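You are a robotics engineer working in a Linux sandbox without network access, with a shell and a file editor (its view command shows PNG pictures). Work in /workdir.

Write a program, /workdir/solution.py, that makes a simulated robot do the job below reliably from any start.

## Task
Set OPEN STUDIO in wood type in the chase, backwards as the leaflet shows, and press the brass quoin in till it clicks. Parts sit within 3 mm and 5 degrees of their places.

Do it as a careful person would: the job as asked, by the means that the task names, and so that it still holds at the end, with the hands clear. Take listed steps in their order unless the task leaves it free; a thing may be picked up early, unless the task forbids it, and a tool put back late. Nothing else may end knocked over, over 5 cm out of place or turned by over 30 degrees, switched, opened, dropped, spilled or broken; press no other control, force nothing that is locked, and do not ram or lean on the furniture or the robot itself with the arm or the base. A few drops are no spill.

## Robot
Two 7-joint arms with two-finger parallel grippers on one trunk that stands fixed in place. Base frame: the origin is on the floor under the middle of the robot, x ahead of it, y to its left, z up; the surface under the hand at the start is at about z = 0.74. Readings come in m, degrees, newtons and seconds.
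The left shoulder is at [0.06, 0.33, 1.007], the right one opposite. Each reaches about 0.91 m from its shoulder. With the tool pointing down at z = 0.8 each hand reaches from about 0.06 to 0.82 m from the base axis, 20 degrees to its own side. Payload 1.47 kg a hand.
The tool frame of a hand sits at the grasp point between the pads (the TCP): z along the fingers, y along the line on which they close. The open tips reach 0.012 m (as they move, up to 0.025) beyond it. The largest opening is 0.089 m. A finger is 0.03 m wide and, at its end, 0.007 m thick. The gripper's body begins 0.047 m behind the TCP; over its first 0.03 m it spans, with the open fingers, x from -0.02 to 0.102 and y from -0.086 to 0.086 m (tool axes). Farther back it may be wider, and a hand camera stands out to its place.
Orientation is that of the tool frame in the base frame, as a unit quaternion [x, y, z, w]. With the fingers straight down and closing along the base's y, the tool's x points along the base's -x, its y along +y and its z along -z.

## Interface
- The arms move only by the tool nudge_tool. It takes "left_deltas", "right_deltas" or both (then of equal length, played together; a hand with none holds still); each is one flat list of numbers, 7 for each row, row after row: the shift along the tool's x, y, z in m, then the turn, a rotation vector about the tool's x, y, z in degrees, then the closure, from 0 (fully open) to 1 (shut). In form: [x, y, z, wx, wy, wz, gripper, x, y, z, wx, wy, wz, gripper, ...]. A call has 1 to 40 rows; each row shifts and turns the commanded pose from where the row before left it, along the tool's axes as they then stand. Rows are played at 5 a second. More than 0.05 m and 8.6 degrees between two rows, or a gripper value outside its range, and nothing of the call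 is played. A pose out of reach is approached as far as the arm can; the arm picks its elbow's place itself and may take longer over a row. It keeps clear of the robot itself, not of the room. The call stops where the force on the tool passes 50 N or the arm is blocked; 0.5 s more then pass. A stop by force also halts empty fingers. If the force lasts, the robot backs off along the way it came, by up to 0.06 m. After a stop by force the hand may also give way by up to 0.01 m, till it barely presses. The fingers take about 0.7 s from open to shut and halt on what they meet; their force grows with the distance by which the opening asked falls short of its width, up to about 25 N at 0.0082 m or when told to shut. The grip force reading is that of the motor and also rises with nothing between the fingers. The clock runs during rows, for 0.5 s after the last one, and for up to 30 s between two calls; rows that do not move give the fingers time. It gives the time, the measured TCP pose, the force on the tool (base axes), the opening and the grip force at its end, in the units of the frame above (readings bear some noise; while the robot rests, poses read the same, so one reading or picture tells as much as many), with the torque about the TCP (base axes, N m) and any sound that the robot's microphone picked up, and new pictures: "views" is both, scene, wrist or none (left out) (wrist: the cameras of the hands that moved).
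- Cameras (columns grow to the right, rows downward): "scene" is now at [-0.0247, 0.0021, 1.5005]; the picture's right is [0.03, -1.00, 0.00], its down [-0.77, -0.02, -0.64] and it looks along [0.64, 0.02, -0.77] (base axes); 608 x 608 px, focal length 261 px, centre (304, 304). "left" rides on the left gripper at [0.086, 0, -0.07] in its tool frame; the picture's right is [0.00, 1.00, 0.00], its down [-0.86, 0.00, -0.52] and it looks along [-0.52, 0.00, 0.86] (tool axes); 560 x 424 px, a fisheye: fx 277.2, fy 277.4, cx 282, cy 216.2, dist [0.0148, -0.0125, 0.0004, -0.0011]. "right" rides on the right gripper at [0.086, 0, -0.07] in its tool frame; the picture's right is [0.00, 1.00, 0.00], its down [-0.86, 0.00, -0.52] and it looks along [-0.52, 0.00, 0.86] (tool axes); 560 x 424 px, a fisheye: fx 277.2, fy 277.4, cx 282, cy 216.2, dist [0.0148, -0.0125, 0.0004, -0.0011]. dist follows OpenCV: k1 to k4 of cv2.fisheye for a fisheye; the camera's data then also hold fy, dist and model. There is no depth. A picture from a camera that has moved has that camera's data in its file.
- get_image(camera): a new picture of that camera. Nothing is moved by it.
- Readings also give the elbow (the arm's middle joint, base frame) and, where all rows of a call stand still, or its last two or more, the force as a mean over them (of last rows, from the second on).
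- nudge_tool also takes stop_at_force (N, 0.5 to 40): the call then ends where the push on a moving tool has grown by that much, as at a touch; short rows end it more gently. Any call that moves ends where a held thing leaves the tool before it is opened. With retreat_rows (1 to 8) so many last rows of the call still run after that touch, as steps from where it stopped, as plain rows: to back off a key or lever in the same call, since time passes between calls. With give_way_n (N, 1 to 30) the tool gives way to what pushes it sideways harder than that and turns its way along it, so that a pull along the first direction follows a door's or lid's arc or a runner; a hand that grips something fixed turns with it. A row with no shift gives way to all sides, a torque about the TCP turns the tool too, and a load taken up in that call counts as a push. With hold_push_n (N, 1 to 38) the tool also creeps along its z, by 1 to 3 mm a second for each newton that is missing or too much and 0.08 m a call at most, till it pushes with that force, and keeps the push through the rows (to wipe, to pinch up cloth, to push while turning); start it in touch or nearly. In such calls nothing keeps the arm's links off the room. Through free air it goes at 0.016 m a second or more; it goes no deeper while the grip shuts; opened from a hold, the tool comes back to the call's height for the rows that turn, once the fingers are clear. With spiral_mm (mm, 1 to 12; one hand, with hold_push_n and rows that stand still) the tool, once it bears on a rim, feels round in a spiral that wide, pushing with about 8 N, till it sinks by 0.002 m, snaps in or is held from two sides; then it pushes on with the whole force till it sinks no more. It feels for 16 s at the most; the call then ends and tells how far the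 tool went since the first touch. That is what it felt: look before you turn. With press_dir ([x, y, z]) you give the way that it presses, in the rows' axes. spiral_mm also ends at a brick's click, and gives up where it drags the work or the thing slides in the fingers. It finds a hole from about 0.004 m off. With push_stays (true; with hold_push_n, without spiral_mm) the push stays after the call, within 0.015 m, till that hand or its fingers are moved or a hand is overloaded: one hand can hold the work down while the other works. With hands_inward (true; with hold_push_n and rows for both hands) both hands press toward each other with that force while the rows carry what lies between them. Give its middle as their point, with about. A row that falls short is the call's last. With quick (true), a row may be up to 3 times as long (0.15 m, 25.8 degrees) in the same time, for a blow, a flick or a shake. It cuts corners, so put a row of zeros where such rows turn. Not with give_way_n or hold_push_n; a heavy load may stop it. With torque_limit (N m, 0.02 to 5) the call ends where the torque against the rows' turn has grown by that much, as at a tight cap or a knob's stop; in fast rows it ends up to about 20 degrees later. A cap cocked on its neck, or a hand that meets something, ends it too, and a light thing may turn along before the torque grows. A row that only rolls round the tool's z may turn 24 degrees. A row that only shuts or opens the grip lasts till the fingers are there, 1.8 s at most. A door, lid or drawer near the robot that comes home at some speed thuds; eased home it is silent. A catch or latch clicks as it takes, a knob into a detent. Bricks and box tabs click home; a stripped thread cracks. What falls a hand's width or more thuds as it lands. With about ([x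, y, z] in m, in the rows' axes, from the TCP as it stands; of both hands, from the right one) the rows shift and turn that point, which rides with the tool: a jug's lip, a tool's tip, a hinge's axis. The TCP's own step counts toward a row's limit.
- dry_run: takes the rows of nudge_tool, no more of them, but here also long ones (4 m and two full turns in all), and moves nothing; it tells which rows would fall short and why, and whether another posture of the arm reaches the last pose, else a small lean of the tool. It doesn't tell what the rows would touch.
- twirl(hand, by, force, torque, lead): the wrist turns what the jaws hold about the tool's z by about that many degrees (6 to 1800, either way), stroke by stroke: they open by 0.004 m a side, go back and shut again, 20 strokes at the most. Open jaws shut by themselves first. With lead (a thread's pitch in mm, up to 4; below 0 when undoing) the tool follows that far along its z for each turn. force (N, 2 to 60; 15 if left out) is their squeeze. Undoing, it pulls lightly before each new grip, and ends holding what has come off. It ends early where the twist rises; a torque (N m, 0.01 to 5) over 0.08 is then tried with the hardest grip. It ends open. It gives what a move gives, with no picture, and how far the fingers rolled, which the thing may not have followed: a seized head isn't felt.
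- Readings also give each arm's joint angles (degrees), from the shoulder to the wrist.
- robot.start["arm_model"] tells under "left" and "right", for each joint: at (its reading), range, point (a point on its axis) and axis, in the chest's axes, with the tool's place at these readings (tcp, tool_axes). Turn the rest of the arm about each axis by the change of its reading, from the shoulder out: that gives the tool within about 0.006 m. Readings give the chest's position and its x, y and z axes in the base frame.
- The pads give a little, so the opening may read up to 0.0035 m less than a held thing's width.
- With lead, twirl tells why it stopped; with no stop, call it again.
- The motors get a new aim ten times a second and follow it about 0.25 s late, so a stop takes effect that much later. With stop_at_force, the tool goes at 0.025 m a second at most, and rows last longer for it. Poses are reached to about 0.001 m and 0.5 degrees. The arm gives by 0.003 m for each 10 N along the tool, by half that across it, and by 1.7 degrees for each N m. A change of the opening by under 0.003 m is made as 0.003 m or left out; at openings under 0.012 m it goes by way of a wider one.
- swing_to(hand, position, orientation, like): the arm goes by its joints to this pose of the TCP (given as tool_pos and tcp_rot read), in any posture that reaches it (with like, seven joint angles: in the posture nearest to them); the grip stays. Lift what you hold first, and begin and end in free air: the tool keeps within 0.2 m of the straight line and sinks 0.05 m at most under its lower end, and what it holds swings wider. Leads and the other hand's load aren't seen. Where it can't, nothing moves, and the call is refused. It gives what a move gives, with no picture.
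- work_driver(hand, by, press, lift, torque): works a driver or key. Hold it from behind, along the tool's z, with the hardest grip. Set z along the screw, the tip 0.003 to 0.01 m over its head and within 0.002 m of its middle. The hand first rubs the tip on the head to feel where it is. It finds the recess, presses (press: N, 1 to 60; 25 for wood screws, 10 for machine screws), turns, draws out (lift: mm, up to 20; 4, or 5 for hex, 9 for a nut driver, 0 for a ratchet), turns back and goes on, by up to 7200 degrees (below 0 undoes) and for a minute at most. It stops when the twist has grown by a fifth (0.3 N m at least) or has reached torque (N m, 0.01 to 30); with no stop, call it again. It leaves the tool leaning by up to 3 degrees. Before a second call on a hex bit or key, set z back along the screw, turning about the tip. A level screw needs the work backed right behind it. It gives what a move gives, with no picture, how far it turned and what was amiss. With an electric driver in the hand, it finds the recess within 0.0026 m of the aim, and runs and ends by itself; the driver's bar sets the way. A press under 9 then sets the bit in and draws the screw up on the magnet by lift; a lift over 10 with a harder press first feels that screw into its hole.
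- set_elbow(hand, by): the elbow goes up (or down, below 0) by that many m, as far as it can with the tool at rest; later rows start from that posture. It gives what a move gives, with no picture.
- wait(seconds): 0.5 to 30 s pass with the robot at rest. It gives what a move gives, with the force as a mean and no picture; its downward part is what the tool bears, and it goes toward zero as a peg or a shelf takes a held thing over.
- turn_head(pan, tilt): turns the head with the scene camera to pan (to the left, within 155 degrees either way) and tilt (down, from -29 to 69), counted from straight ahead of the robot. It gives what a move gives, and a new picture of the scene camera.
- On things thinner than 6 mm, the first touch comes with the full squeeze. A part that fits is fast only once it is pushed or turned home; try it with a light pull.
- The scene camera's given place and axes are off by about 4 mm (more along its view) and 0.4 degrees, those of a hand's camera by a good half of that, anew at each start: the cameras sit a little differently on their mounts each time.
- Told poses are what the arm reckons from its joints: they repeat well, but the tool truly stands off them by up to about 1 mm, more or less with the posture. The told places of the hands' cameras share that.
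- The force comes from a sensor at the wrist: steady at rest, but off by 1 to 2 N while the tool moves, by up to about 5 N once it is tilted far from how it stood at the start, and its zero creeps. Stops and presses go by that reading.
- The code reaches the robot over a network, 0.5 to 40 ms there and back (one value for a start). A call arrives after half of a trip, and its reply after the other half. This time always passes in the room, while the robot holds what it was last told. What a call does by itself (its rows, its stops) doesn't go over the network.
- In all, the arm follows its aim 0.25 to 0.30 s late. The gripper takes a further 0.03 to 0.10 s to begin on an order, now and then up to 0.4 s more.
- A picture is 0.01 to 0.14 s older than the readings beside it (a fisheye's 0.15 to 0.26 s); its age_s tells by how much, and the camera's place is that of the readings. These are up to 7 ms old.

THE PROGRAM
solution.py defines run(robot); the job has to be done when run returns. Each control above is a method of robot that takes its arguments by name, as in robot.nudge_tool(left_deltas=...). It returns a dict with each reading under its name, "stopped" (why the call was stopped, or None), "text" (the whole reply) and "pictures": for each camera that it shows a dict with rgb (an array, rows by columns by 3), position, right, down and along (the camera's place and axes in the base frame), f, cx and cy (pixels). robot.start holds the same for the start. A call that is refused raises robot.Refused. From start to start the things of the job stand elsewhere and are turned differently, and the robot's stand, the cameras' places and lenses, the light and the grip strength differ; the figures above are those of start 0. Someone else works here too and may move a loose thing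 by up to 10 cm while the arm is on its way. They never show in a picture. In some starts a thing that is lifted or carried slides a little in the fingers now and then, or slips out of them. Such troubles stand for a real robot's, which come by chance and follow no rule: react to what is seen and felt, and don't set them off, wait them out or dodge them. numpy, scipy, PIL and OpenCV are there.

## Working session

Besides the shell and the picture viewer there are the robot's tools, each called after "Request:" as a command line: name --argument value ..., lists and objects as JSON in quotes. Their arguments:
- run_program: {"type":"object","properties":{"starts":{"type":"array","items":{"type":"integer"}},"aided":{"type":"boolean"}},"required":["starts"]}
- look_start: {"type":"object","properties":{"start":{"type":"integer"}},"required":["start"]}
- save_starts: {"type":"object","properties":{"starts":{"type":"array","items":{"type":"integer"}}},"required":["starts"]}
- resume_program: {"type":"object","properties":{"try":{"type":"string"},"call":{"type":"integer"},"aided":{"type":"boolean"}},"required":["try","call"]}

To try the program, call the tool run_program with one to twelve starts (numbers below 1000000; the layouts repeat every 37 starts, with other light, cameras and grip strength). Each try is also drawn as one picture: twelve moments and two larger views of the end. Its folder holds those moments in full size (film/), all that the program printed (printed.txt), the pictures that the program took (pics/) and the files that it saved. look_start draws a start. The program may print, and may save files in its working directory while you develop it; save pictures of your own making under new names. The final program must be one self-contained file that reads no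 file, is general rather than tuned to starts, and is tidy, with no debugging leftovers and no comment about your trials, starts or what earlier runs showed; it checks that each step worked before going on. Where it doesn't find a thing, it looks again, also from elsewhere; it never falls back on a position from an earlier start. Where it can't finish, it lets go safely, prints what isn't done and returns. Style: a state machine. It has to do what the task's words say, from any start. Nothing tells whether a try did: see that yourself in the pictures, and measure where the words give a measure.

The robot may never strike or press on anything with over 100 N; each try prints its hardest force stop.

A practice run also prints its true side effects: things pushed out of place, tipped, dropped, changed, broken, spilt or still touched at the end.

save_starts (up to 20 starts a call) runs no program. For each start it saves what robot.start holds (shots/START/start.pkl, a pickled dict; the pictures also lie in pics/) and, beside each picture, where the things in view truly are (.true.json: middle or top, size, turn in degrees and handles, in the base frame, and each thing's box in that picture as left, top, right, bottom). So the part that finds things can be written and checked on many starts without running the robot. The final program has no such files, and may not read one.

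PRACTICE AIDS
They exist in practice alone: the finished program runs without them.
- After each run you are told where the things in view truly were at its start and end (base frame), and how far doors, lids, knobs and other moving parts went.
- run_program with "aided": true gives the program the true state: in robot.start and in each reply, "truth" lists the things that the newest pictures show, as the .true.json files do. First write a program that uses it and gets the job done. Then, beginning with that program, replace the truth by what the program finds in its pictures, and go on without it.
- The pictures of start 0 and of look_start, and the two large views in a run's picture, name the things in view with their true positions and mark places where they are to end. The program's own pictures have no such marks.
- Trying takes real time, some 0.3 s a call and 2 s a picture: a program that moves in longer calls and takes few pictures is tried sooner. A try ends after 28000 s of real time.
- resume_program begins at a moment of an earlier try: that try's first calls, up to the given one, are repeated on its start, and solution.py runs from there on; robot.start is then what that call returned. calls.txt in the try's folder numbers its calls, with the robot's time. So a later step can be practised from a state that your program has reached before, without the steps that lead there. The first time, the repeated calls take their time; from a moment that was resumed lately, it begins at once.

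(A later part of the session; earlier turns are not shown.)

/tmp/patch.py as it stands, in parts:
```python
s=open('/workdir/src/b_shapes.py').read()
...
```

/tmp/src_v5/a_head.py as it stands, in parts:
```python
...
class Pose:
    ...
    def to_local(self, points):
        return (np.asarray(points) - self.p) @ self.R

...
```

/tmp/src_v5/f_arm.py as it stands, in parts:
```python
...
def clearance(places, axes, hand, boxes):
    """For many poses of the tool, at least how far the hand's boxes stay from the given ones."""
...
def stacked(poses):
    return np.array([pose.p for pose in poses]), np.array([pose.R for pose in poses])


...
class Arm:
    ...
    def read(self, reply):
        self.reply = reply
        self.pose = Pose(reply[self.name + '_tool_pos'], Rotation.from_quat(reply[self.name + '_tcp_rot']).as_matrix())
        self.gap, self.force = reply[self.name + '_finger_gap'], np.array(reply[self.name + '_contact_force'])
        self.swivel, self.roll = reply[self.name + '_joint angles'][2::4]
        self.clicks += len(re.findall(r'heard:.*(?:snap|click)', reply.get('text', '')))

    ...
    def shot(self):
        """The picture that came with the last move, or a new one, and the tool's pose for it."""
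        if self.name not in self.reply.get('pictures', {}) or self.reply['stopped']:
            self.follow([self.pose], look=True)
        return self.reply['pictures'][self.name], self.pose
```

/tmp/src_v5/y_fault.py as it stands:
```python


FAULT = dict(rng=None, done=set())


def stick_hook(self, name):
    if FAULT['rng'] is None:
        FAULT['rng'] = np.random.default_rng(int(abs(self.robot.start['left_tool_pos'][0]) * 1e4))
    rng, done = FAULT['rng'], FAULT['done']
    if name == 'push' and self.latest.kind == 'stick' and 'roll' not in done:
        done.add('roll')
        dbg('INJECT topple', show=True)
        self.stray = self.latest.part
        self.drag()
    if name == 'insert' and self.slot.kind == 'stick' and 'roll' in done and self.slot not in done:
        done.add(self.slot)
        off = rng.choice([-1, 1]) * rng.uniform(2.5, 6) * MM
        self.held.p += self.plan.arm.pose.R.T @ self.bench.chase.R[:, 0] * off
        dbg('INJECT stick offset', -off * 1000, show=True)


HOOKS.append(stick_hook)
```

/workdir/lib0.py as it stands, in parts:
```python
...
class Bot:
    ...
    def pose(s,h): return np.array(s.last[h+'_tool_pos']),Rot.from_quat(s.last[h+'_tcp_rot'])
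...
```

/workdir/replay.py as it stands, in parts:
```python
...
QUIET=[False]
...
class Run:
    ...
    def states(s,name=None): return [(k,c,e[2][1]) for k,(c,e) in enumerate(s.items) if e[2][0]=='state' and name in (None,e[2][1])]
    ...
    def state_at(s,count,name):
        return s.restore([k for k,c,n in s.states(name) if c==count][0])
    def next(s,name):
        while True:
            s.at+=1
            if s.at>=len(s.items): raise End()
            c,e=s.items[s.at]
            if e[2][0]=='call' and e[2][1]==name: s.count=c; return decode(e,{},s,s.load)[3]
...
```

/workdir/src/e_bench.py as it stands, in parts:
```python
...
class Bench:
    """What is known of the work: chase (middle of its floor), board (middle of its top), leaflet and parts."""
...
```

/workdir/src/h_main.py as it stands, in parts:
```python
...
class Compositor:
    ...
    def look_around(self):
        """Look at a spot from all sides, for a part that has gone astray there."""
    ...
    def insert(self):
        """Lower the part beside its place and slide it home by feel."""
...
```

```bash
cd /workdir; sed -n 321,610p src/h_*.py; cat src/y_fault.py src/z_dbg.py
```

```text
    def grip(self):
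        plan, arm = self.plan, self.plan.arm
        above = plan.pick @ Pose((0, 0, -0.025))
        arm.follow(line(arm.pose, above, 0.005) + line(above, plan.pick, 0.004) + [plan.pick], stop_at_force=5)
        dbg('at pick', plan.pick.to_local(arm.pose.p) * 1000, arm.reply['stopped'] or '')
        if np.linalg.norm(arm.pose.p - plan.pick.p) > 2.5 * MM:
            dbg('met something', plan.pick.to_local(arm.pose.p) * 1000, show=True)
            self.back_out(arm)
            return self.failed()
        arm.set_fingers(0)
        dbg('gap', (arm.gap - plan.width) * 1000, arm.reply[arm.name + '_contact_force'])
        if not self.holding(arm):
            dbg('missed', arm.gap * 1000, show=True)
            arm.set_fingers(max(plan.opening, arm.gap + 0.006))
            self.back_out(arm)
            return self.failed()
        self.held = arm.pose.inverse() @ plan.part.pose @ plan.stance
        self.held.p[1] = 0
        self.spot = plan.part.pose.p
        self.bench.loose.remove(plan.part)
        if not arm.follow([arm.pose.shifted(d * UP) for d in (0.003, 0.012, 0.025, 0.04)]) or not self.holding(arm):
            return self.recover
        return self.carry if plan.final else self.lay_down

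    def holding(self, arm):
        return -5 * MM < arm.gap - self.plan.width < (4 if self.plan.final else 7) * MM

    def recover(self):
        """A move with a part in hand went wrong: lay the part down if it's still there, else look where it fell."""
        arm = self.plan.arm
        dbg('lost', arm.reply['stopped'], arm.gap, show=True)
        self.tries[self.slot, self.plan.manner] += 0.3
        arm.follow([arm.pose.shifted(0.005 * UP), arm.pose.shifted(0.02 * UP)])
        if arm.gap > 6 * MM and not self.too_often('recover', 4):
            return self.set_aside
        self.held = None
        arm.follow([arm.pose], FULL_GAP)
        return self.look_around

    def bring(self, arm, poses, look=False):
        """Carry the part through poses. Tells whether it's still in hand at their end."""
        done = arm.follow(poses, look=look)
        self.spot = arm.pose.to_world(self.held.p)
        return done and self.holding(arm)

    # ---- states: putting a part down

    def lay_down(self):
        """Lay the part on a free spot, to take it anew from there."""
        plan, arm, bench = self.plan, self.plan.arm, self.bench
        down = plan.goal @ self.held.inverse()
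        if not self.bring(arm, self.way(arm, arm.pose, down.shifted(0.04 * UP), True)):
            return self.recover
        near = down.shifted(0.014 * UP)
        arm.follow(line(arm.pose, near, 0.005) + line(near, down.shifted(-1.5 * MM * UP), 0.0015), stop_at_force=3)
        dbg('laid', (arm.pose.p - down.p) * 1000)
        arm.set_fingers(max(arm.gap, plan.width) + 0.014)
        self.held = None
        self.tries[self.slot, 'stage'] += 1
        self.back_out(arm, look=True)
        expected = Part(plan.part.kind, bench.laid_flat(plan.part.shape, plan.goal, plan.goal.p + UP))
        bench.loose.append(expected)
        seen = bench.look_closer(expected, self.photo(arm))
        self.spot = expected.pose.p
        return self.look_around if seen is None or seen.unreadable else self.choose

    def set_aside(self):
        """The part can't be set as it's held: lay it down, to take it anew."""
        plan = self.plan
        posture = max(FACES_UP, key=lambda R: R[2] @ plan.goal.R[2])
        rest = self.planner.rests(plan.arm, plan.part, self.held.inverse(), posture,
                                  self.planner.free_spots(plan.part, self.slot))[1]
        plan.goal, plan.final = rest or plan.part.pose, False
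        return self.lay_down

    def entry(self, target):
        """Where the part is lowered: off its slot by enough to pass the parts that are set."""
        bench, slot = self.bench, self.slot
        shape = (np.zeros((1, 3)), SHAPES[slot.kind].half[None])
        ways = np.array(slot.early + slot.late)
        offsets = sorted(itertools.product(BACK_OFF + np.arange(13) * MM, repeat=len(ways)), key=sum)
        places = target.p - np.array(offsets) @ ways @ bench.chase.R.T
        room = clearance(places, np.array([target.R] * len(places)), shape, [part.box for part in bench.in_forme])
        return Pose(places[np.argmax(room > BACK_OFF - 0.8 * MM)], target.R)

    def carry(self):
        """Bring the part over its slot, and see there how it sits in the hand and where the chase is."""
        plan, arm, bench, slot = self.plan, self.plan.arm, self.bench, self.slot
        for attempt in range(5):
            plan.goal = max(self.planner.targets(slot), key=lambda pose: np.sum(pose.R * plan.goal.R))
            above = self.entry(plan.goal).shifted(0.029 * UP) @ self.held.inverse()
            off = arm.pose.inverse() @ above
            if attempt and np.linalg.norm(off.p) < 3 * MM and np.trace(off.R) > 2.997:
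                return self.insert
            if attempt and not np.isfinite(self.drop()):
                break
            poses = line(arm.pose, above, 0.01) if attempt else self.way(arm, arm.pose, above, True)
            if not self.bring(arm, poses, look=True):
                return self.recover
            picture = self.photo(arm, plan.width)
            part = find_in_hand(slot.kind, arm.pose @ self.held, picture)
            change = self.held.inverse() @ arm.pose.inverse() @ part.pose
            chase = bench.chase
            seen = bench.follow_chase([picture], [part.box])
            dbg('in hand', change.p * 1000, Rotation.from_matrix(change.R).as_rotvec(degrees=True), part.colour, part.edges,
                'chase', seen, chase.to_local(bench.chase.p)[:2] * 1000, bench.chase.yaw, show=not seen or not part.confirmed or np.linalg.norm(change.p) > 3 * MM)
            if not seen and not self.too_often('chase in sight', 1):
                bench.lost_chase = True
                return self.set_aside
            if part.edges > 0.4:
                self.held = arm.pose.inverse() @ part.pose
        self.failed()
        return self.set_aside

    def drop(self):
        """From what height the part can be let go in its slot, as it now sits in the hand."""
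        grip = self.held.inverse()
        return self.planner.drops(self.slot, self.plan.goal, grip.p[None], grip.R[None], 5 * MM, -1.4 * MM)[0]

    def insert(self):
        """Lower the part beside its place and slide it home by feel."""
        plan, arm, slot = self.plan, self.plan.arm, self.slot
        grip, drop, self.spot = self.held.inverse(), self.drop(), plan.goal.p
        dbg('drop', drop * 1000, show=not np.isfinite(drop))
        if not np.isfinite(drop):
            return self.set_aside
        first = self.entry(plan.goal).shifted(max(drop, OVER_WALL if slot.early else 0) * UP) @ grip
        level = Pose((*first.p[:2], arm.pose.p[2] - 1 * MM), first.R)
        home = plan.goal.shifted(drop * UP) @ grip
        free = self.lower(arm, [level] + line(level, first, 0.0025))
        for way in slot.early if free else ():
            self.slide(arm, home, way, slot.ease)
            free = self.lower(arm, line(arm.pose, Pose((*arm.pose.p[:2], home.p[2]), home.R), 0.0015))
        if not self.holding(arm):
            return self.recover
        if not free:
            dbg('blocked', show=True)
            arm.follow([arm.pose.shifted(0.004 * UP), level])
            return self.set_aside if self.too_often('insert', 2) else self.carry
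        for way in slot.late:
            self.slide(arm, home, way, slot.ease)
        arm.set_fingers(plan.width + Planner.RELEASE)
        slot.part = Part(slot.kind, Pose((*arm.pose.to_world(self.held.p)[:2], plan.goal.p[2]), plan.goal.R))
        self.held, self.latest = None, slot
        if slot.kind == 'quoin':
            return self.check
        if slot.short:
            arm.follow([arm.pose.shifted(self.bench.chase.R @ (-1.5 * MM, 0, 1 * MM))])
        self.back_out(arm)
        return self.push

    def lower(self, arm, poses):
        """Go down with care. Tells whether the hand got (nearly) all the way."""
        free = arm.follow(poses + poses[-1:], stop_at_force=4)
        short = arm.pose.p[2] - poses[-1].p[2]
        dbg('lower', free, self.bench.chase.R.T @ (arm.pose.p - poses[-1].p) * 1000, show=not free)
        if not free and short < 2.5 * MM:
            arm.follow([arm.pose.shifted(0.8 * MM * UP)])
        return short < 2.5 * MM

    def slide(self, arm, home, way, ease, within=1.5 * MM):
        """Move along a way of the chase till the hand is about home or gets no further; then ease off in steps."""
        direction, unloaded = self.bench.chase.R @ way, arm.force
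        for force in (TOUCH, 1.3 * TOUCH, 1.6 * TOUCH, 1.6 * TOUCH):
            before = (home.p - arm.pose.p) @ direction
            arm.feel(direction * (max(before, 0) + 1.2 * MM), force)
            dbg('slide', bool(arm.reply['stopped']), self.bench.chase.R.T @ (arm.pose.p - home.p) * 1000, (unloaded - arm.force) @ direction)
            left = (home.p - arm.pose.p) @ direction
            if left < within or force > TOUCH and before - left < 0.7 * MM:
                break
        for _ in range(4 if ease else 0):
            arm.follow([arm.pose.shifted(-ease * direction)] * 2)
            dbg('ease', self.bench.chase.R.T @ (arm.pose.p - home.p) * 1000, (unloaded - arm.force) @ direction)
            if (unloaded - arm.force) @ direction < 0.5:
                break

    def push(self):
        """Push the part up to its row with the back of the shut fingers; a leaning hand uses their low corner."""
        arm, chase, slot = self.busy, self.bench.chase, self.latest
        part, R, ahead, start_gap = slot.part, arm.pose.R, chase.R @ AHEAD, 11 * MM
        lead = R @ (13 * MM * np.clip(-R[2, 0] / 0.6, -1, 1), 0, tip_reach(0))
        behind = part.pose.p - ahead * (part.shape.half[1] + FINGER_TIP + start_gap) - lead
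        start = Pose(behind + UP * (chase.p[2] + OVER_WALL + 0.5 * MM - lowest(behind, R, hand_boxes(0, 0))), R)
        arm.follow(line(arm.pose, start.shifted(0.028 * UP), 0.012), opening=0)
        arm.set_fingers(0)
        if self.lower(arm, line(arm.pose, start, 0.0035)):
            short = (chase.to_world(slot.place) - part.pose.p) @ ahead
            self.slide(arm, start.shifted(ahead * (start_gap + short)), AHEAD, 2.5 * MM, within=FINGER_BACK - FINGER_TIP)
            part.pose = part.pose.shifted(ahead * short)
        return self.sound if slot.kind == 'stick' else self.check

    def sound(self):
        """Feel the height of a stick's top: one end may rest on the wall, or the stick may have rolled over."""
        slot, rises = self.latest, []
        for x in (0.06, 0):
            self.back_out(self.busy)
            rises.append(self.touch(self.bench.chase.to_world(slot.place + (x, -6 * MM, slot.part.shape.half[2]))))
        self.slope = (rises[0] - rises[1]) / 0.06
        if abs(self.slope) < 0.03 and -2 * MM < rises[1] < 3 * MM:
            return self.check
        self.back_out(self.busy)
        if 0.03 <= abs(self.slope) < 0.1 and not self.too_often('seat', 2):
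            return self.seat
        self.spot, slot.part = slot.part.pose.p, None
        return self.look_around

    def seat(self):
        """Push in the stick's end that rests on the wall, till it drops."""
        chase, slot = self.bench.chase, self.latest
        outward, travel = np.sign(self.slope) * RIGHT, 15 * MM
        flush = outward * (slot.part.shape.half[0] + FINGER_WIDTH / 2) + (0, slot.place[1] - 3 * MM, OVER_WALL + 0.5 * MM)
        start, arm = self.fingers_over(chase.to_world(flush + travel * outward)), self.busy
        dbg('seat', self.slope, show=True)
        if self.lower(arm, line(arm.pose, start, 0.0035)):
            self.slide(arm, start.shifted(-travel * chase.R @ outward), -outward, 2.5 * MM)
        slot.part.pose = chase @ Pose(slot.place, chase.R.T @ slot.part.pose.R)
        return self.sound

    def check(self):
        """Look whether the part stands in its place, and the others still in theirs."""
        arm, bench, slot = self.busy, self.bench, self.latest
        self.back_out(arm, look=True, aside=0.03 if slot.kind == 'stick' else 0.045)
        pictures, self.spot = [self.photo(arm)], bench.chase.p
        seen = bench.follow_chase(pictures)
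        dbg('chase', seen, bench.chase.p[:2] * 1000, bench.chase.yaw)
        if not seen or bench.review_forme(pictures):
            return self.look_around
        if slot.kind != 'quoin' and not bench.stands_at(slot, slot.part) and not self.too_often('push', 2):
            return self.push
        return self.choose

    def drag(self):
        """No grip fits between a stray part and the row: press on its top and draw it away."""
        bench, part = self.bench, self.stray
        dbg('drag', part.kind, part.pose.tilt, bench.chase.to_local(part.pose.p) * 1000, show=True)
        back = -bench.chase.R @ AHEAD
        reach = 1 / (np.abs(np.array([back, UP]) @ part.pose.R) / part.shape.half).max(1)
        self.touch(part.pose.p + reach[1] * UP + back * (reach[0] - 4 * MM))
        arm = self.busy
        arm.follow(line(arm.pose, arm.pose.shifted(0.026 * back), 0.0015), hold_push_n=3, press_dir=(-UP @ arm.pose.R).tolist())
        self.back_out(arm)
        self.spot = part.pose.p
        return self.look_around

    # ---- states: locking up

    def press(self):
        """Press the quoin down with the shut fingers till it clicks; if it doesn't, it has to be set anew."""
        slot = self.bench.slots[-1]
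        if self.too_often('press', 5):
            return self.stop('the quoin did not click')
        self.touch(slot.part.pose.p + slot.part.shape.half[2] * UP)
        arm, self.latest = self.busy, slot
        for force in (22, 32):
            arm.follow([arm.pose] * 14, hold_push_n=force, press_dir=(-UP @ arm.pose.R).tolist())
            dbg('push', force, arm.reply[arm.name + '_contact_force'], arm.clicks, show=True)
            if self.locked:
                return self.check
        self.back_out(arm)
        self.spot, slot.part = slot.part.pose.p, None
        self.tries[slot, 'take over'] += 1
        return self.look_around

    def proof(self):
        """The forme is locked: does every part stand in its place?"""
        bench = self.bench
        wrong = [slot.kind for slot in bench.slots if not bench.stands_at(slot, slot.part)]
        return self.stop(f'out of place: {", ".join(wrong)}') if wrong else self.withdraw

    def withdraw(self):
        """Put down what is still held, and take the hand away."""
        if self.held:
            arm, self.held = self.plan.arm, None
            arm.feel(-0.1 * UP, 4)
            arm.set_fingers(arm.gap + 0.014)
            self.back_out(arm)
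        self.make_way()


def run(robot):
    Compositor(dbg_robot(robot)).run()


FAULT = dict(rng=None, done=set())


def drop_hook(self, name):
    if FAULT['rng'] is None:
        FAULT['rng'] = np.random.default_rng(int(abs(self.robot.start['left_tool_pos'][0]) * 1e4) + SEED)
    rng = FAULT['rng']
    if name == 'carry' and self.slot not in FAULT['done']:
        FAULT['done'].add(self.slot)
        if rng.random() < CHANCE.get(self.slot.kind, CHANCE['']):
            share, width = min(rng.random() * 1.3, 1), self.plan.width

            def fault(call, kw):
                if call != 'nudge_tool':
                    return kw
                self.robot.fault = None
                key = self.plan.arm.name + '_deltas'
                rows = np.array(kw[key]).reshape(-1, 7)[:34]
                k = int(share * (len(rows) - 1))
                rows = np.vstack([rows, np.zeros((6, 7))])[:k + 6]
                rows[:, 6] = 1
                rows[k:k + 2, 6] = 1 - (width + 0.004) / FULL_GAP
                rows[k + 3:, :6] = 0
                dbg('INJECT drop', self.slot.kind, share, show=True)
                return {**kw, key: rows.ravel().tolist()}
            self.robot.fault = fault
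    if name == 'insert' and self.slot.kind == 'quoin' and 'quoin' not in FAULT['done'] and False:
        FAULT['done'].add('quoin')
        off = rng.choice([-1, 1]) * rng.uniform(2, 3) * MM
        self.held.p += self.plan.arm.pose.R.T @ self.bench.chase.R[:, 0] * off
        dbg('INJECT quoin offset', off * 1000, show=True)


SEED, CHANCE = 1, {'': 0.4, 'stick': 0.85, 'quoin': 0.6}
HOOKS.append(drop_hook)


def stick_hook(self, name):
    rng = FAULT['rng']
    if name == 'insert' and self.slot.kind == 'stick':
        n = self.tries[self.slot, 'inject']
        self.tries[self.slot, 'inject'] += 1
        if n == 0 and rng.random() < 0.7:
            off = rng.choice([-1, 1]) * rng.uniform(2.5, 6) * MM
            self.held.p += self.plan.arm.pose.R.T @ self.bench.chase.R[:, 0] * off
            dbg('INJECT stick offset', -off * 1000, show=True)


HOOKS.append(stick_hook)


import pickle, os, time


def dbg(*args, show=False):
    text = ' '.join(f'{a:.2f}' if isinstance(a, (float, np.floating)) else np.array2string(np.asarray(a, float), precision=3 if np.abs(a).max() < 1.2 else 1, suppress_small=True, floatmode='fixed') if isinstance(a, (np.ndarray, list)) else str(a) for a in args)
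    with open('log.txt', 'a') as f:
        f.write(('* ' if show else '  ') + text + '\n')


def encode(o, memo):
    if isinstance(o, (Recorder,)):
        return ('@', 'robot')
    if isinstance(o, Shape):
        return ('@', 'shape', next(k for k, v in SHAPES.items() if v is o))
    if isinstance(o, np.random.Generator):
        return ('@', 'rng')
    if isinstance(o, (Pose, Part, Slot, Plan, Arm, Bench, Planner, Compositor, HandPicture)):
        if id(o) in memo:
            return ('@', 'ref', id(o))
        memo[id(o)] = o
        d = dict(o.__dict__)
        if isinstance(o, HandPicture):
            d = dict(args=o.args, standard=getattr(o, 'standard', None))
        return ('@', 'obj', id(o), type(o).__name__, encode(d, memo))
    if isinstance(o, dict):
        return ('@', type(o).__name__, [(encode(k, memo), encode(v, memo)) for k, v in o.items() if not (isinstance(k, str) and k == 'rgb')])
    if isinstance(o, (list, tuple)):
        return ('@', 'list' if isinstance(o, list) else 'tuple', [encode(v, memo) for v in o])
    if isinstance(o, np.ndarray):
        return ('@', 'array', o.tolist())
    if isinstance(o, np.generic):
        return o.item()
    return o


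def decode(o, memo, robot, load):
    if not (isinstance(o, tuple) and o and o[0] == '@'):
        return o
    d = lambda v: decode(v, memo, robot, load)
    tag = o[1]
    if tag == 'robot': return robot
    if tag == 'shape': return SHAPES[o[2]]
    if tag == 'rng': return np.random.default_rng(0)
    if tag == 'ref': return memo[o[2]]
    if tag == 'array': return np.array(o[2])
    if tag == 'list': return [d(v) for v in o[2]]
    if tag == 'tuple': return tuple(d(v) for v in o[2])
    if tag == 'obj':
        cls = globals()[o[3]]
        x = memo[o[2]] = cls.__new__(cls)
        fields = d(o[4])
        if cls is HandPicture:
            x.__init__(*fields['args'])
            if fields['standard'] is not None:
                x.take_standard(fields['standard'])
        else:
            x.__dict__.update(fields)
        return x
    r = {d(k): d(v) for k, v in o[2]}
    if 'file' in r:
        r['rgb'] = load(r['file'])
    return collections.Counter(r) if tag == 'Counter' else r


_init, _standard = HandPicture.__init__, HandPicture.take_standard
def _init2(self, *args):
    self.args = args
    _init(self, *args)
def _standard2(self, colour):
    self.standard = colour
    _standard(self, colour)
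HandPicture.__init__, HandPicture.take_standard = _init2, _standard2


class Recorder:
    def __init__(self, robot):
        self.robot, self.Refused, self.start, self.count, self.fault = robot, robot.Refused, robot.start, 0, None
        self.write('start', self.start)

    def write(self, *item):
        with open('record.pkl', 'ab') as f:
            pickle.dump((self.count, encode(item, {})), f)

    def __getattr__(self, name):
        def call(**kw):
            if self.fault:
                kw = self.fault(name, kw)
            self.count += 1
            try:
                reply = getattr(self.robot, name)(**kw)
            except self.Refused as e:
                self.write('refused', name, kw, str(e))
                raise
            for camera, data in reply.get('pictures', {}).items():
                data['file'] = '%03d_%s' % (self.count, camera)
            self.write('call', name, kw, reply)
            if 'heard' in reply['text']:
                dbg([l for l in reply['text'].split('\n') if 'heard' in l][0], show=True)
            return reply
        return call


def dbg_robot(robot):
    return Recorder(robot)


def dbg_state(self, state):
    dbg(state.__name__, self.robot.count, '%.0fs' % time.process_time())
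    self.robot.write('state', state.__name__, self)
    for hook in HOOKS:
        hook(self, state.__name__)


HOOKS = []
```

```bash
cd /workdir; cp -r src /tmp/src_v6; cat replay.py; cat /tmp/la.py /tmp/id1.py /tmp/key.sh /tmp/key2.sh /tmp/m.py /tmp/v4.py; ls runs
```

```text
import os; os.environ["OMP_NUM_THREADS"]=os.environ["OPENBLAS_NUM_THREADS"]="1"
import glob, json, pickle, sys, numpy as np, cv2
for f in sorted(glob.glob('/workdir/src/[a-h]_*.py'))+['/workdir/src/z_dbg.py']: exec(compile(open(f).read(),f,'exec'))
import vis
np.set_printoptions(precision=2,suppress=True,linewidth=170)
QUIET=[False]
def dbg(*args, show=False):
    if not QUIET[0]: print(' '.join(f'{a:.2f}' if isinstance(a,(float,np.floating)) else str(np.round(a,3)) if isinstance(a,(np.ndarray,list)) else str(a) for a in args))
class End(Exception): pass
class Run:
    class Refused(Exception): pass
    def __init__(s,name):
        s.dir=glob.glob(f'/workdir/runs/{name}')[0]+'/'; s.items=[]; s.at=0
        with open(s.dir+'record.pkl','rb') as f:
            while True:
                try: s.items.append(pickle.load(f))
                except EOFError: break
        import re
        tags=[t for c,e in s.items if e[2][0]=='call' for t in re.findall(r"'file', '(\w+)'",str(e))]
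        files=sorted(glob.glob(s.dir+'pics/*.png'),key=lambda f:(int(f.split('/')[-1].split('_')[0]),f))
        s.files=dict(zip(tags,[f for f in files if '/000_' not in f]))
    def load(s,n): return cv2.imread(s.files[n])[:,:,::-1].copy()
    def states(s,name=None): return [(k,c,e[2][1]) for k,(c,e) in enumerate(s.items) if e[2][0]=='state' and name in (None,e[2][1])]
    def restore(s,k):
        s.at=k; s.count=s.items[k][0]; return decode(s.items[k][1],{},s,s.load)[2]
    def state_at(s,count,name):
        return s.restore([k for k,c,n in s.states(name) if c==count][0])
    def next(s,name):
        while True:
            s.at+=1
            if s.at>=len(s.items): raise End()
            c,e=s.items[s.at]
            if e[2][0]=='call' and e[2][1]==name: s.count=c; return decode(e,{},s,s.load)[3]
    def nudge_tool(s,**kw): return s.next('nudge_tool')
    def turn_head(s,**kw): return s.next('turn_head')
    def swing_to(s,**kw): return s.next('swing_to')
    def dry_run(s,**kw): return {'text':''}
    def next_picture(s,C):
        while True:
            r=s.next('nudge_tool')
            if r.get('pictures') and not r['stopped']:
                arm=[a for a in C.arms if a.name in r['pictures']][0]; arm.read(r)
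                return C.photo(arm,C.plan.width if C.held else None)
def draw(im,pic,shape,pose,k=1,off=(0,0),col=(0,255,0)):
    i,P=shape.edges_from(pose.to_local(pic.camera.p))
    for u,v in (pic.project(pose.to_world(P))-off+0.5)*k-0.5: cv2.circle(im,(int(round(u)),int(round(v))),1 if k>2 else 0,col,-1)
def overlay(pic,parts,k=2,box=(0,0,560,424),extra=()):
    x0,y0,x1,y1=box; im=cv2.resize(pic.rgb[y0:y1,x0:x1],None,fx=k,fy=k,interpolation=cv2.INTER_CUBIC)
    for p in parts: draw(im,pic,p.shape,p.pose,k,(x0,y0))
    for sh,po in extra: draw(im,pic,sh,po,k,(x0,y0),(0,255,255))
    return im
import sys; sys.path.insert(0,'/workdir')
from replay import *
def setup(name,call):
    R=Run(name); C=R.state_at(call,'look_around'); b=C.bench
    pics=[R.next_picture(C) for _ in range(4)]
    return R,C,b,pics
if __name__=='__main__':
    R,C,b,pics=setup(sys.argv[1],int(sys.argv[2])); QUIET[0]=True
    b.follow_chase(pics); print([s.kind for s in b.review_forme(pics)])
    ims=[]
    for k,p in enumerate(pics):
        pat=b.unexplained_patches(p,(DARK,PALE),0.3); print(k,[(round(r,2),px) for r,px in pat])
        im=p.rgb.copy(); sh=np.stack([p.shares[RED],p.shares[PALE],p.shares[DARK]],-1); sh=(sh*255).astype(np.uint8)
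        sh[b.hull_mask(p,[q.box for q in b.loose+b.in_forme])>0]//=3
        for r,px in pat: cv2.circle(sh,tuple(int(v) for v in px),4,(255,255,255),-1)
        ims.append(sh[:380,:,::-1])
    cv2.imwrite('/tmp/a.png',np.vstack([np.hstack(ims[:2]),np.hstack(ims[2:])]))
import sys; sys.path.insert(0,'/tmp')
from la import *
import replay, time
R,C,b,pics=setup(sys.argv[1],int(sys.argv[2])); QUIET[0]=True
b.follow_chase(pics); b.review_forme(pics)
fam=FAMILIES[int(sys.argv[3])]
old=Bench.settle
def settle(s,*a,**k):
    p=old(s,*a,**k)
    if s.depth==0: print('    ',p.kind,s.chase.to_local(p.pose.p)*1000,'tilt %.0f slant %.0f yaw %.0f c %.2f e %.2f ev %.0f m %.0f'%(p.pose.tilt,slant(p.pose.R),p.pose.yaw,p.colour,p.edges,p.evidence,p.merit))
    return p
Bench.settle=settle; Bench.depth=0
ob=Bench.best_reading
def br(s,*a):
    s.depth=1; p=ob(s,*a); s.depth=0; print('  => ',p.kind,s.chase.to_local(p.pose.p)*1000,'tilt %.0f c %.2f e %.2f'%(p.pose.tilt,p.colour,p.edges)); return p
Bench.best_reading=br
for k,p in enumerate(pics):
    for r,px in b.unexplained_patches(p,fam[0],0.3):
        t=time.time(); print(k,px); b.identify(p,px,fam[1],pics,True); print('%.1fs'%(time.time()-t))
for r in "$@"; do echo "== $r"; grep '^\*' /workdir/runs/$r/log.txt | grep -vE '^\* +forme .* (0\.[3-9][0-9]|1\.00) (0\.[6-9][0-9]|1\.00)$' | awk '/^\* plan/ && !/rest/ {printf "%s%s(%s %.1f) ", "", $3, substr($4,1,1), $5; next} {print ""; print}' | grep -v '^$' | cut -c1-230; echo; done
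for r in "$@"; do echo "== $r"; awk '/^  [a-z_]+ [0-9]+ [0-9]+s$/ {c=$2} /^\*/ {print c, $0}' /workdir/runs/$r/log.txt | grep -vE 'forme|touched|heard|push 22|lost stopped' | awk '$3=="plan" && !/rest/ {printf "%s(%s %.1f) ", $4, substr($5,1,1), $6; next} {print}' | cut -c1-150; done
import sys; sys.path.insert(0,'/workdir')
from replay import *
# usage: m.py RUN:call,call RUN:call ... (3 per row)
ims=[]
for a in sys.argv[1:]:
    n,cs=a.split(':'); R=Run(n)
    for c in map(int,cs.split(',')):
        k,f=min(((int(k.split('_')[0]),v) for k,v in R.files.items() if int(k.split('_')[0])>=c))
        im=cv2.imread(f)[:380]; cv2.putText(im,f'{n[4:]} {k}',(5,375),0,.6,(255,255,255),2); ims.append(im)
while len(ims)%3: ims.append(ims[0]*0)
cv2.imwrite('/tmp/o.png',np.vstack([np.hstack(ims[i:i+3]) for i in range(0,len(ims),3)]))
import sys; sys.path.insert(0,'/workdir')
from replay import *
R=Run(sys.argv[1]); ims=[]
for c in map(int,sys.argv[2:]):
    f=[v for k,v in R.files.items() if int(k.split('_')[0])==c][0]
    ims.append(cv2.imread(f))
while len(ims)%2: ims.append(ims[0]*0)
im=np.vstack([np.hstack(ims[i:i+2]) for i in range(0,len(ims),2)])
cv2.imwrite('/tmp/o.png',cv2.resize(im,None,fx=1.4,fy=1.4,interpolation=cv2.INTER_CUBIC))
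002_start1
003_start0
004_start0
005_start0
006_start1
006_start14
006_start5
007_start1
007_start11
007_start12
007_start14
007_start15
007_start17
007_start3
007_start5
007_start8
007_start9
008_start0
008_start1
008_start10
008_start7
009_start0
009_start10
009_start14
009_start5
010_start0
010_start5
010_start8
010_start9
011_start2
011_start3
011_start4
011_start6
012_start1
012_start10
012_start11
012_start12
012_start13
012_start14
012_start15
012_start7
013_start12
013_start14
013_start15
013_start16
013_start17
013_start18
013_start19
013_start7
014_start1
014_start10
014_start9
015_start12
015_start19
015_start42
015_start43
015_start49
015_start56
016_start40
016_start79
016_start86
016_start93
017_start39
017_start40
017_start41
017_start45
017_start46
017_start48
```

```bash
cd /workdir; sh /tmp/key2.sh 017_start39 017_start40 017_start45 | cut -c1-600; python3 /tmp/m.py 017_start39:341,342,343 017_start40:472,473,474 017_start45:267,268,269
```

```text
== 017_start39
3 * chase [ 0.540 -0.169  0.754] found D O U S N O I T E P spacer stick spacer stick quoin
spacer(r 0.2) O(r 0.1) P(l 1.8) 66 * INJECT drop P 0.80
67 * lost None 0.00
69 * around 4 D O U S N I T E spacer stick stick quoin P/14
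P(r 0.5) E(r 0.1) N(l 0.5) spacer(r 1.5) stick(r 2.2) 154 * INJECT stick offset -5.19
154 * lower False [-0.219  0.799  0.128]
177 * seat -0.07
S(r 0.5) 198 * INJECT drop S 0.26
199 * lost None 0.00
201 * around 4 D O U I T stick quoin S
S(r 2.1) T(r 1.1) 236 * INJECT drop T 0.79
237 * lost None 0.00
239 * around 4 D O U I stick quoin T/17 S/1
243 * take over S
245 * lower False [-0.3  0.3 29.5]
T(r 1.3) U(r 0.8) 271 * INJECT drop U 1
272 * lost None 0.00
274 * around 4 D O I stick quoin U
278 * plan U right 26.49 [ 0.513 -0.171  0.768] tool [-90.3  -0.2  -0.4] tip [ 0.000  0.000 -0.000] rest
U(r 0.8) D(r 0.9) I(r 1.6) 337 * INJECT drop I 1
338 * lost None 0.00
340 * around 4 O stick quoin
344 * chase [ 0.539 -0.169  0.756] found O stick quoin
361 * chase [ 0.540 -0.170  0.755] found O stick quoin
374 * chase [ 0.540 -0.169  0.755] found O stick quoin
== 017_start40
3 * chase [ 0.540 -0.070  0.756] found P D I U N S T O O E stick/6 spacer spacer stick quoin
spacer(r 0.2) 18 * missed 0.00
spacer(r 0.2) 23 * not there
24 * around 4 P D I U N S T O O E stick/6 spacer stick quoin spacer
spacer(r 0.2) O(r 1.8) 50 * INJECT drop O 0.97
51 * lost None 0.00
53 * around 4 P D I U N S T O E stick/6 spacer stick quoin O
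57 * plan O right 26.12 [ 0.570 -0.105  0.767] tool [-91.6  -0.0  -0.0] tip [ 0.0  0.0 -4.5] rest
O(r 0.1) P(l 0.1) 90 * INJECT drop P 1
91 * lost None 0.00
93 * around 4 D I U N S T O E stick/6 spacer stick quoin P
97 * take over P
E(r 1.0) N(r 0.1) 141 * INJECT drop N 0.76
142 * lost None 0.00
144 * around 4 D I U S T O stick/6 spacer stick quoin N
148 * plan N right 25.40 [ 0.554 -0.015  0.767] tool [90.7 -0.0 -0.0] tip [ 0.0  0.0 -4.5] rest
N(r 0.1) spacer(r 1.7) 182 * INJECT drop spacer 0.34
183 * lost None 0.00
185 * around 4 D I U S T O stick/6 stick quoin spacer
spacer(r 1.5) stick(l 2.2) 214 * INJECT drop stick 0.42
215 * lost None 0.00
217 * around 4 D I U S T O stick/6 quoin stick/88
stick(r 2.5) 228 * INJECT stick offset -4.78
249 * seat -0.07
S(l 1.7) T(r 1.0) U(r 0.8) D(r 2.5) 325 * INJECT drop D 0.12
326 * lost None 0.00
328 * around 4 I O quoin stick/88 D stick/90
D(l 2.5) I(l 1.6) 369 * INJECT drop I 0.32
370 * lost None 0.00
372 * around 4 O quoin stick/90 I/90
376 * plan I left 10.66 [ 0.378 -0.150  0.747] tool [85.0 15.0  0.0] tip [0.0 0.0 3.0] rest
385 * around 4 O quoin stick/90 I
I(r 1.6) 396 * lost None 0.03
398 * around 4 O quoin stick/90 I
I(r 1.6) O(r 4.0) 426 * INJECT drop O 0.26
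427 * lost None 0.00
429 * around 4 quoin stick/90 O
O(r 0.7) 453 * plan stick left 19.69 [0.589 0.123 0.759] tool [-161.0   -0.0    0.0] tip [ 0.0 -3.0  0.0] rest
stick(l 5.3) 468 * INJECT drop stick 0.66
469 * lost None 0.00
471 * around 4 quoin
475 * chase [ 0.539 -0.070  0.756] found stick/14 quoin
492 * chase [ 0.541 -0.070  0.756] found stick/14 quoin
505 * chase [ 0.540 -0.070  0.756] found stick/14 quoin
== 017_start45
3 * chase [ 0.540 -0.020  0.756] found P O S D N/16 I U E O T spacer spacer stick stick quoin
spacer(r 0.2) O(r 0.1) P(l 0.1) E(r 0.1) 77 * INJECT drop E 0.88
78 * lost None 0.00
80 * around 4 S D N/16 I U O T spacer stick stick quoin E/90
84 * plan E right 9.70 [0.527 0.038 0.768] tool [109.1  15.0   0.0] tip [4.0 0.0 7.5] rest
E(r 0.1) N(r 0.6) 116 * INJECT drop N 0.02
117 * lost None 0.00
119 * around 4 S D I U O T spacer stick stick quoin N/90
125 * plan N left 8.42 [0.417 0.236 0.761] tool [-99.6 -60.0  -0.0] tip [ 0.0  2.0 -1.5] rest
N(l 0.1) spacer(l 1.5) 159 * INJECT drop spacer 0.10
160 * lost None 0.00
162 * around 4 S D I U O T stick stick quoin spacer
spacer(l 1.5) stick(r 2.2) 190 * INJECT drop stick 1
191 * lost None 0.00
193 * around 4 S D I U O T stick quoin stick
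197 * take over stick
S(l 0.5) T(l 2.6) U(r 0.8) 263 * INJECT drop U 0.72
264 * lost None 0.00
266 * around 4 D I O stick quoin
270 * chase [ 0.541 -0.020  0.755] found D I O stick quoin
287 * chase [ 0.541 -0.021  0.756] found O I D spacer stick quoin
301 * chase [ 0.540 -0.021  0.756] found D I O stick quoin
```

View /tmp/o.png

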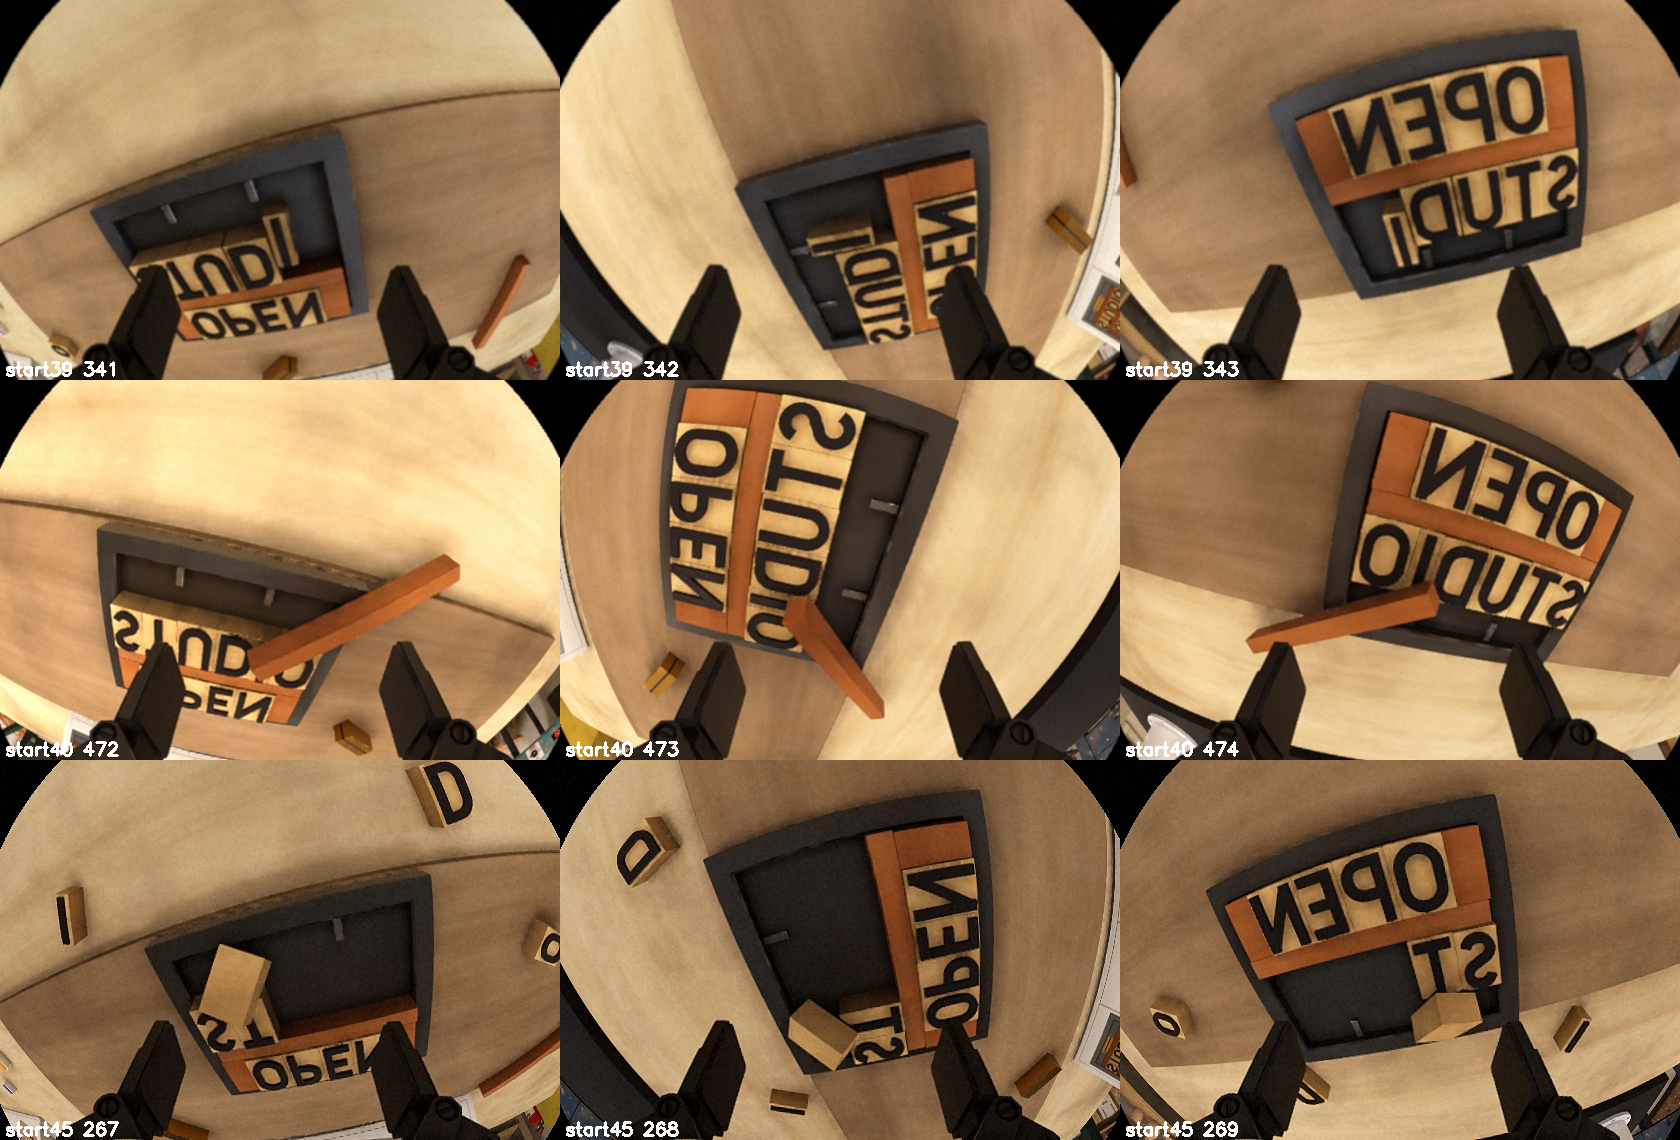

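```bash
cd /workdir; cat > /tmp/la2.py <<'EOF'
import sys; sys.path.insert(0,'/workdir')
from replay import *
import time
def show(b,p): return '%s %s tilt %.0f yaw %.0f c %.2f e %.2f'%(p.kind,b.chase.to_local(p.pose.p)*1000,p.pose.tilt,(p.pose.yaw-b.chase.yaw+180)%360-180,p.colour,p.edges)
def go(name,call,verbose=False):
    R=Run(name); C=R.state_at(call,'look_around'); b=C.bench
    shots=[]
    for _ in range(4):
        while True:
            r=R.next('nudge_tool')
            if r.get('pictures') and not r['stopped']:
                arm=[a for a in C.arms if a.name in r['pictures']][0]; arm.read(r); shots.append(arm.shot()); break
    C.busy=arm; C.shots=lambda a,v: shots
    before=list(b.loose); slots=[s.part is not None for s in b.slots]
    QUIET[0]=not verbose; t=time.time()
    nxt=C.look_around()
    print(name,call,'%.0fs'%(time.time()-t),'->',nxt.__name__,'unslotted',[s.kind for s,w in zip(b.slots,slots) if w and not s.part],'gone',[p.kind for p in before if p not in b.loose])
    for p in b.loose:
        if p not in before: print('     new',show(b,p))
    return R,C
if __name__=='__main__':
    if sys.argv[1]=='-v':
        oi=Bench.identify
        def idf(s,pic,px,kinds,pics,fallen):
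            p=oi(s,pic,px,kinds,pics,fallen)
            print('   identify',pics.index(pic),px,kinds[0],fallen,p and show(s,p), p and clearance(*stacked([p.pose]),(np.zeros((1,3)),p.shape.half[None]),[q.box for q in s.in_forme])*1000)
            return p
        Bench.identify=idf; del sys.argv[1]
    for a in sys.argv[1:]:
        n,_,cs=a.partition(':')
        for c in (map(int,cs.split(',')) if cs else [c for k,c,s in Run(n).states('look_around')]):
            try: go(n,c)
            except End: print(n,c,'end')
EOF
python3 /tmp/la2.py -v 017_start39:340 017_start40:471 017_start45:266
```

```text
   identify 2 [279.39 231.29] O False None None
   identify 2 [279.39 231.29] O True None None
017_start39 340 20s -> choose unslotted [] gone []
   identify 3 [261.24 133.98] spacer False stick [-90.99 -69.75  19.6 ] tilt 14 yaw -141 c 0.95 e 0.82 [-3.38]
   identify 0 [384.55 221.96] spacer False stick [-92.28 -67.91  16.43] tilt 13 yaw -139 c 0.79 e 0.53 [-8.4]
   identify 0 [384.55 221.96] spacer True stick [-90.99 -69.75  19.6 ] tilt 14 yaw -141 c 0.95 e 0.82 [-3.38]
   identify 1 [282.08 286.69] spacer False stick [-90.99 -69.75  19.6 ] tilt 14 yaw -141 c 0.95 e 0.82 [-3.38]
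   identify 2 [225.55 240.13] spacer False stick [-90.99 -69.75  19.6 ] tilt 14 yaw -141 c 0.95 e 0.82 [-3.38]
017_start40 471 30s -> choose unslotted ['I'] gone []
   identify 3 [313.84 206.74] O False None None
   identify 3 [313.84 206.74] O True None None
   identify 0 [235.19 207.32] O False None None
   identify 0 [235.19 207.32] O True U [ 37.72 -46.6   23.01] tilt 146 yaw 153 c 0.86 e 0.84 [-3.54]
   identify 2 [325.26 260.09] O False U [ 38.19 -46.56  22.91] tilt 146 yaw -29 c 0.85 e 0.69 [-4.]
   identify 2 [325.26 260.09] O True None None
   identify 1 [257.81 274.18] O False None None
   identify 1 [257.81 274.18] O True U [ 37.72 -46.6   23.02] tilt 146 yaw 153 c 0.86 e 0.84 [-3.54]
017_start45 266 37s -> choose unslotted [] gone []
```

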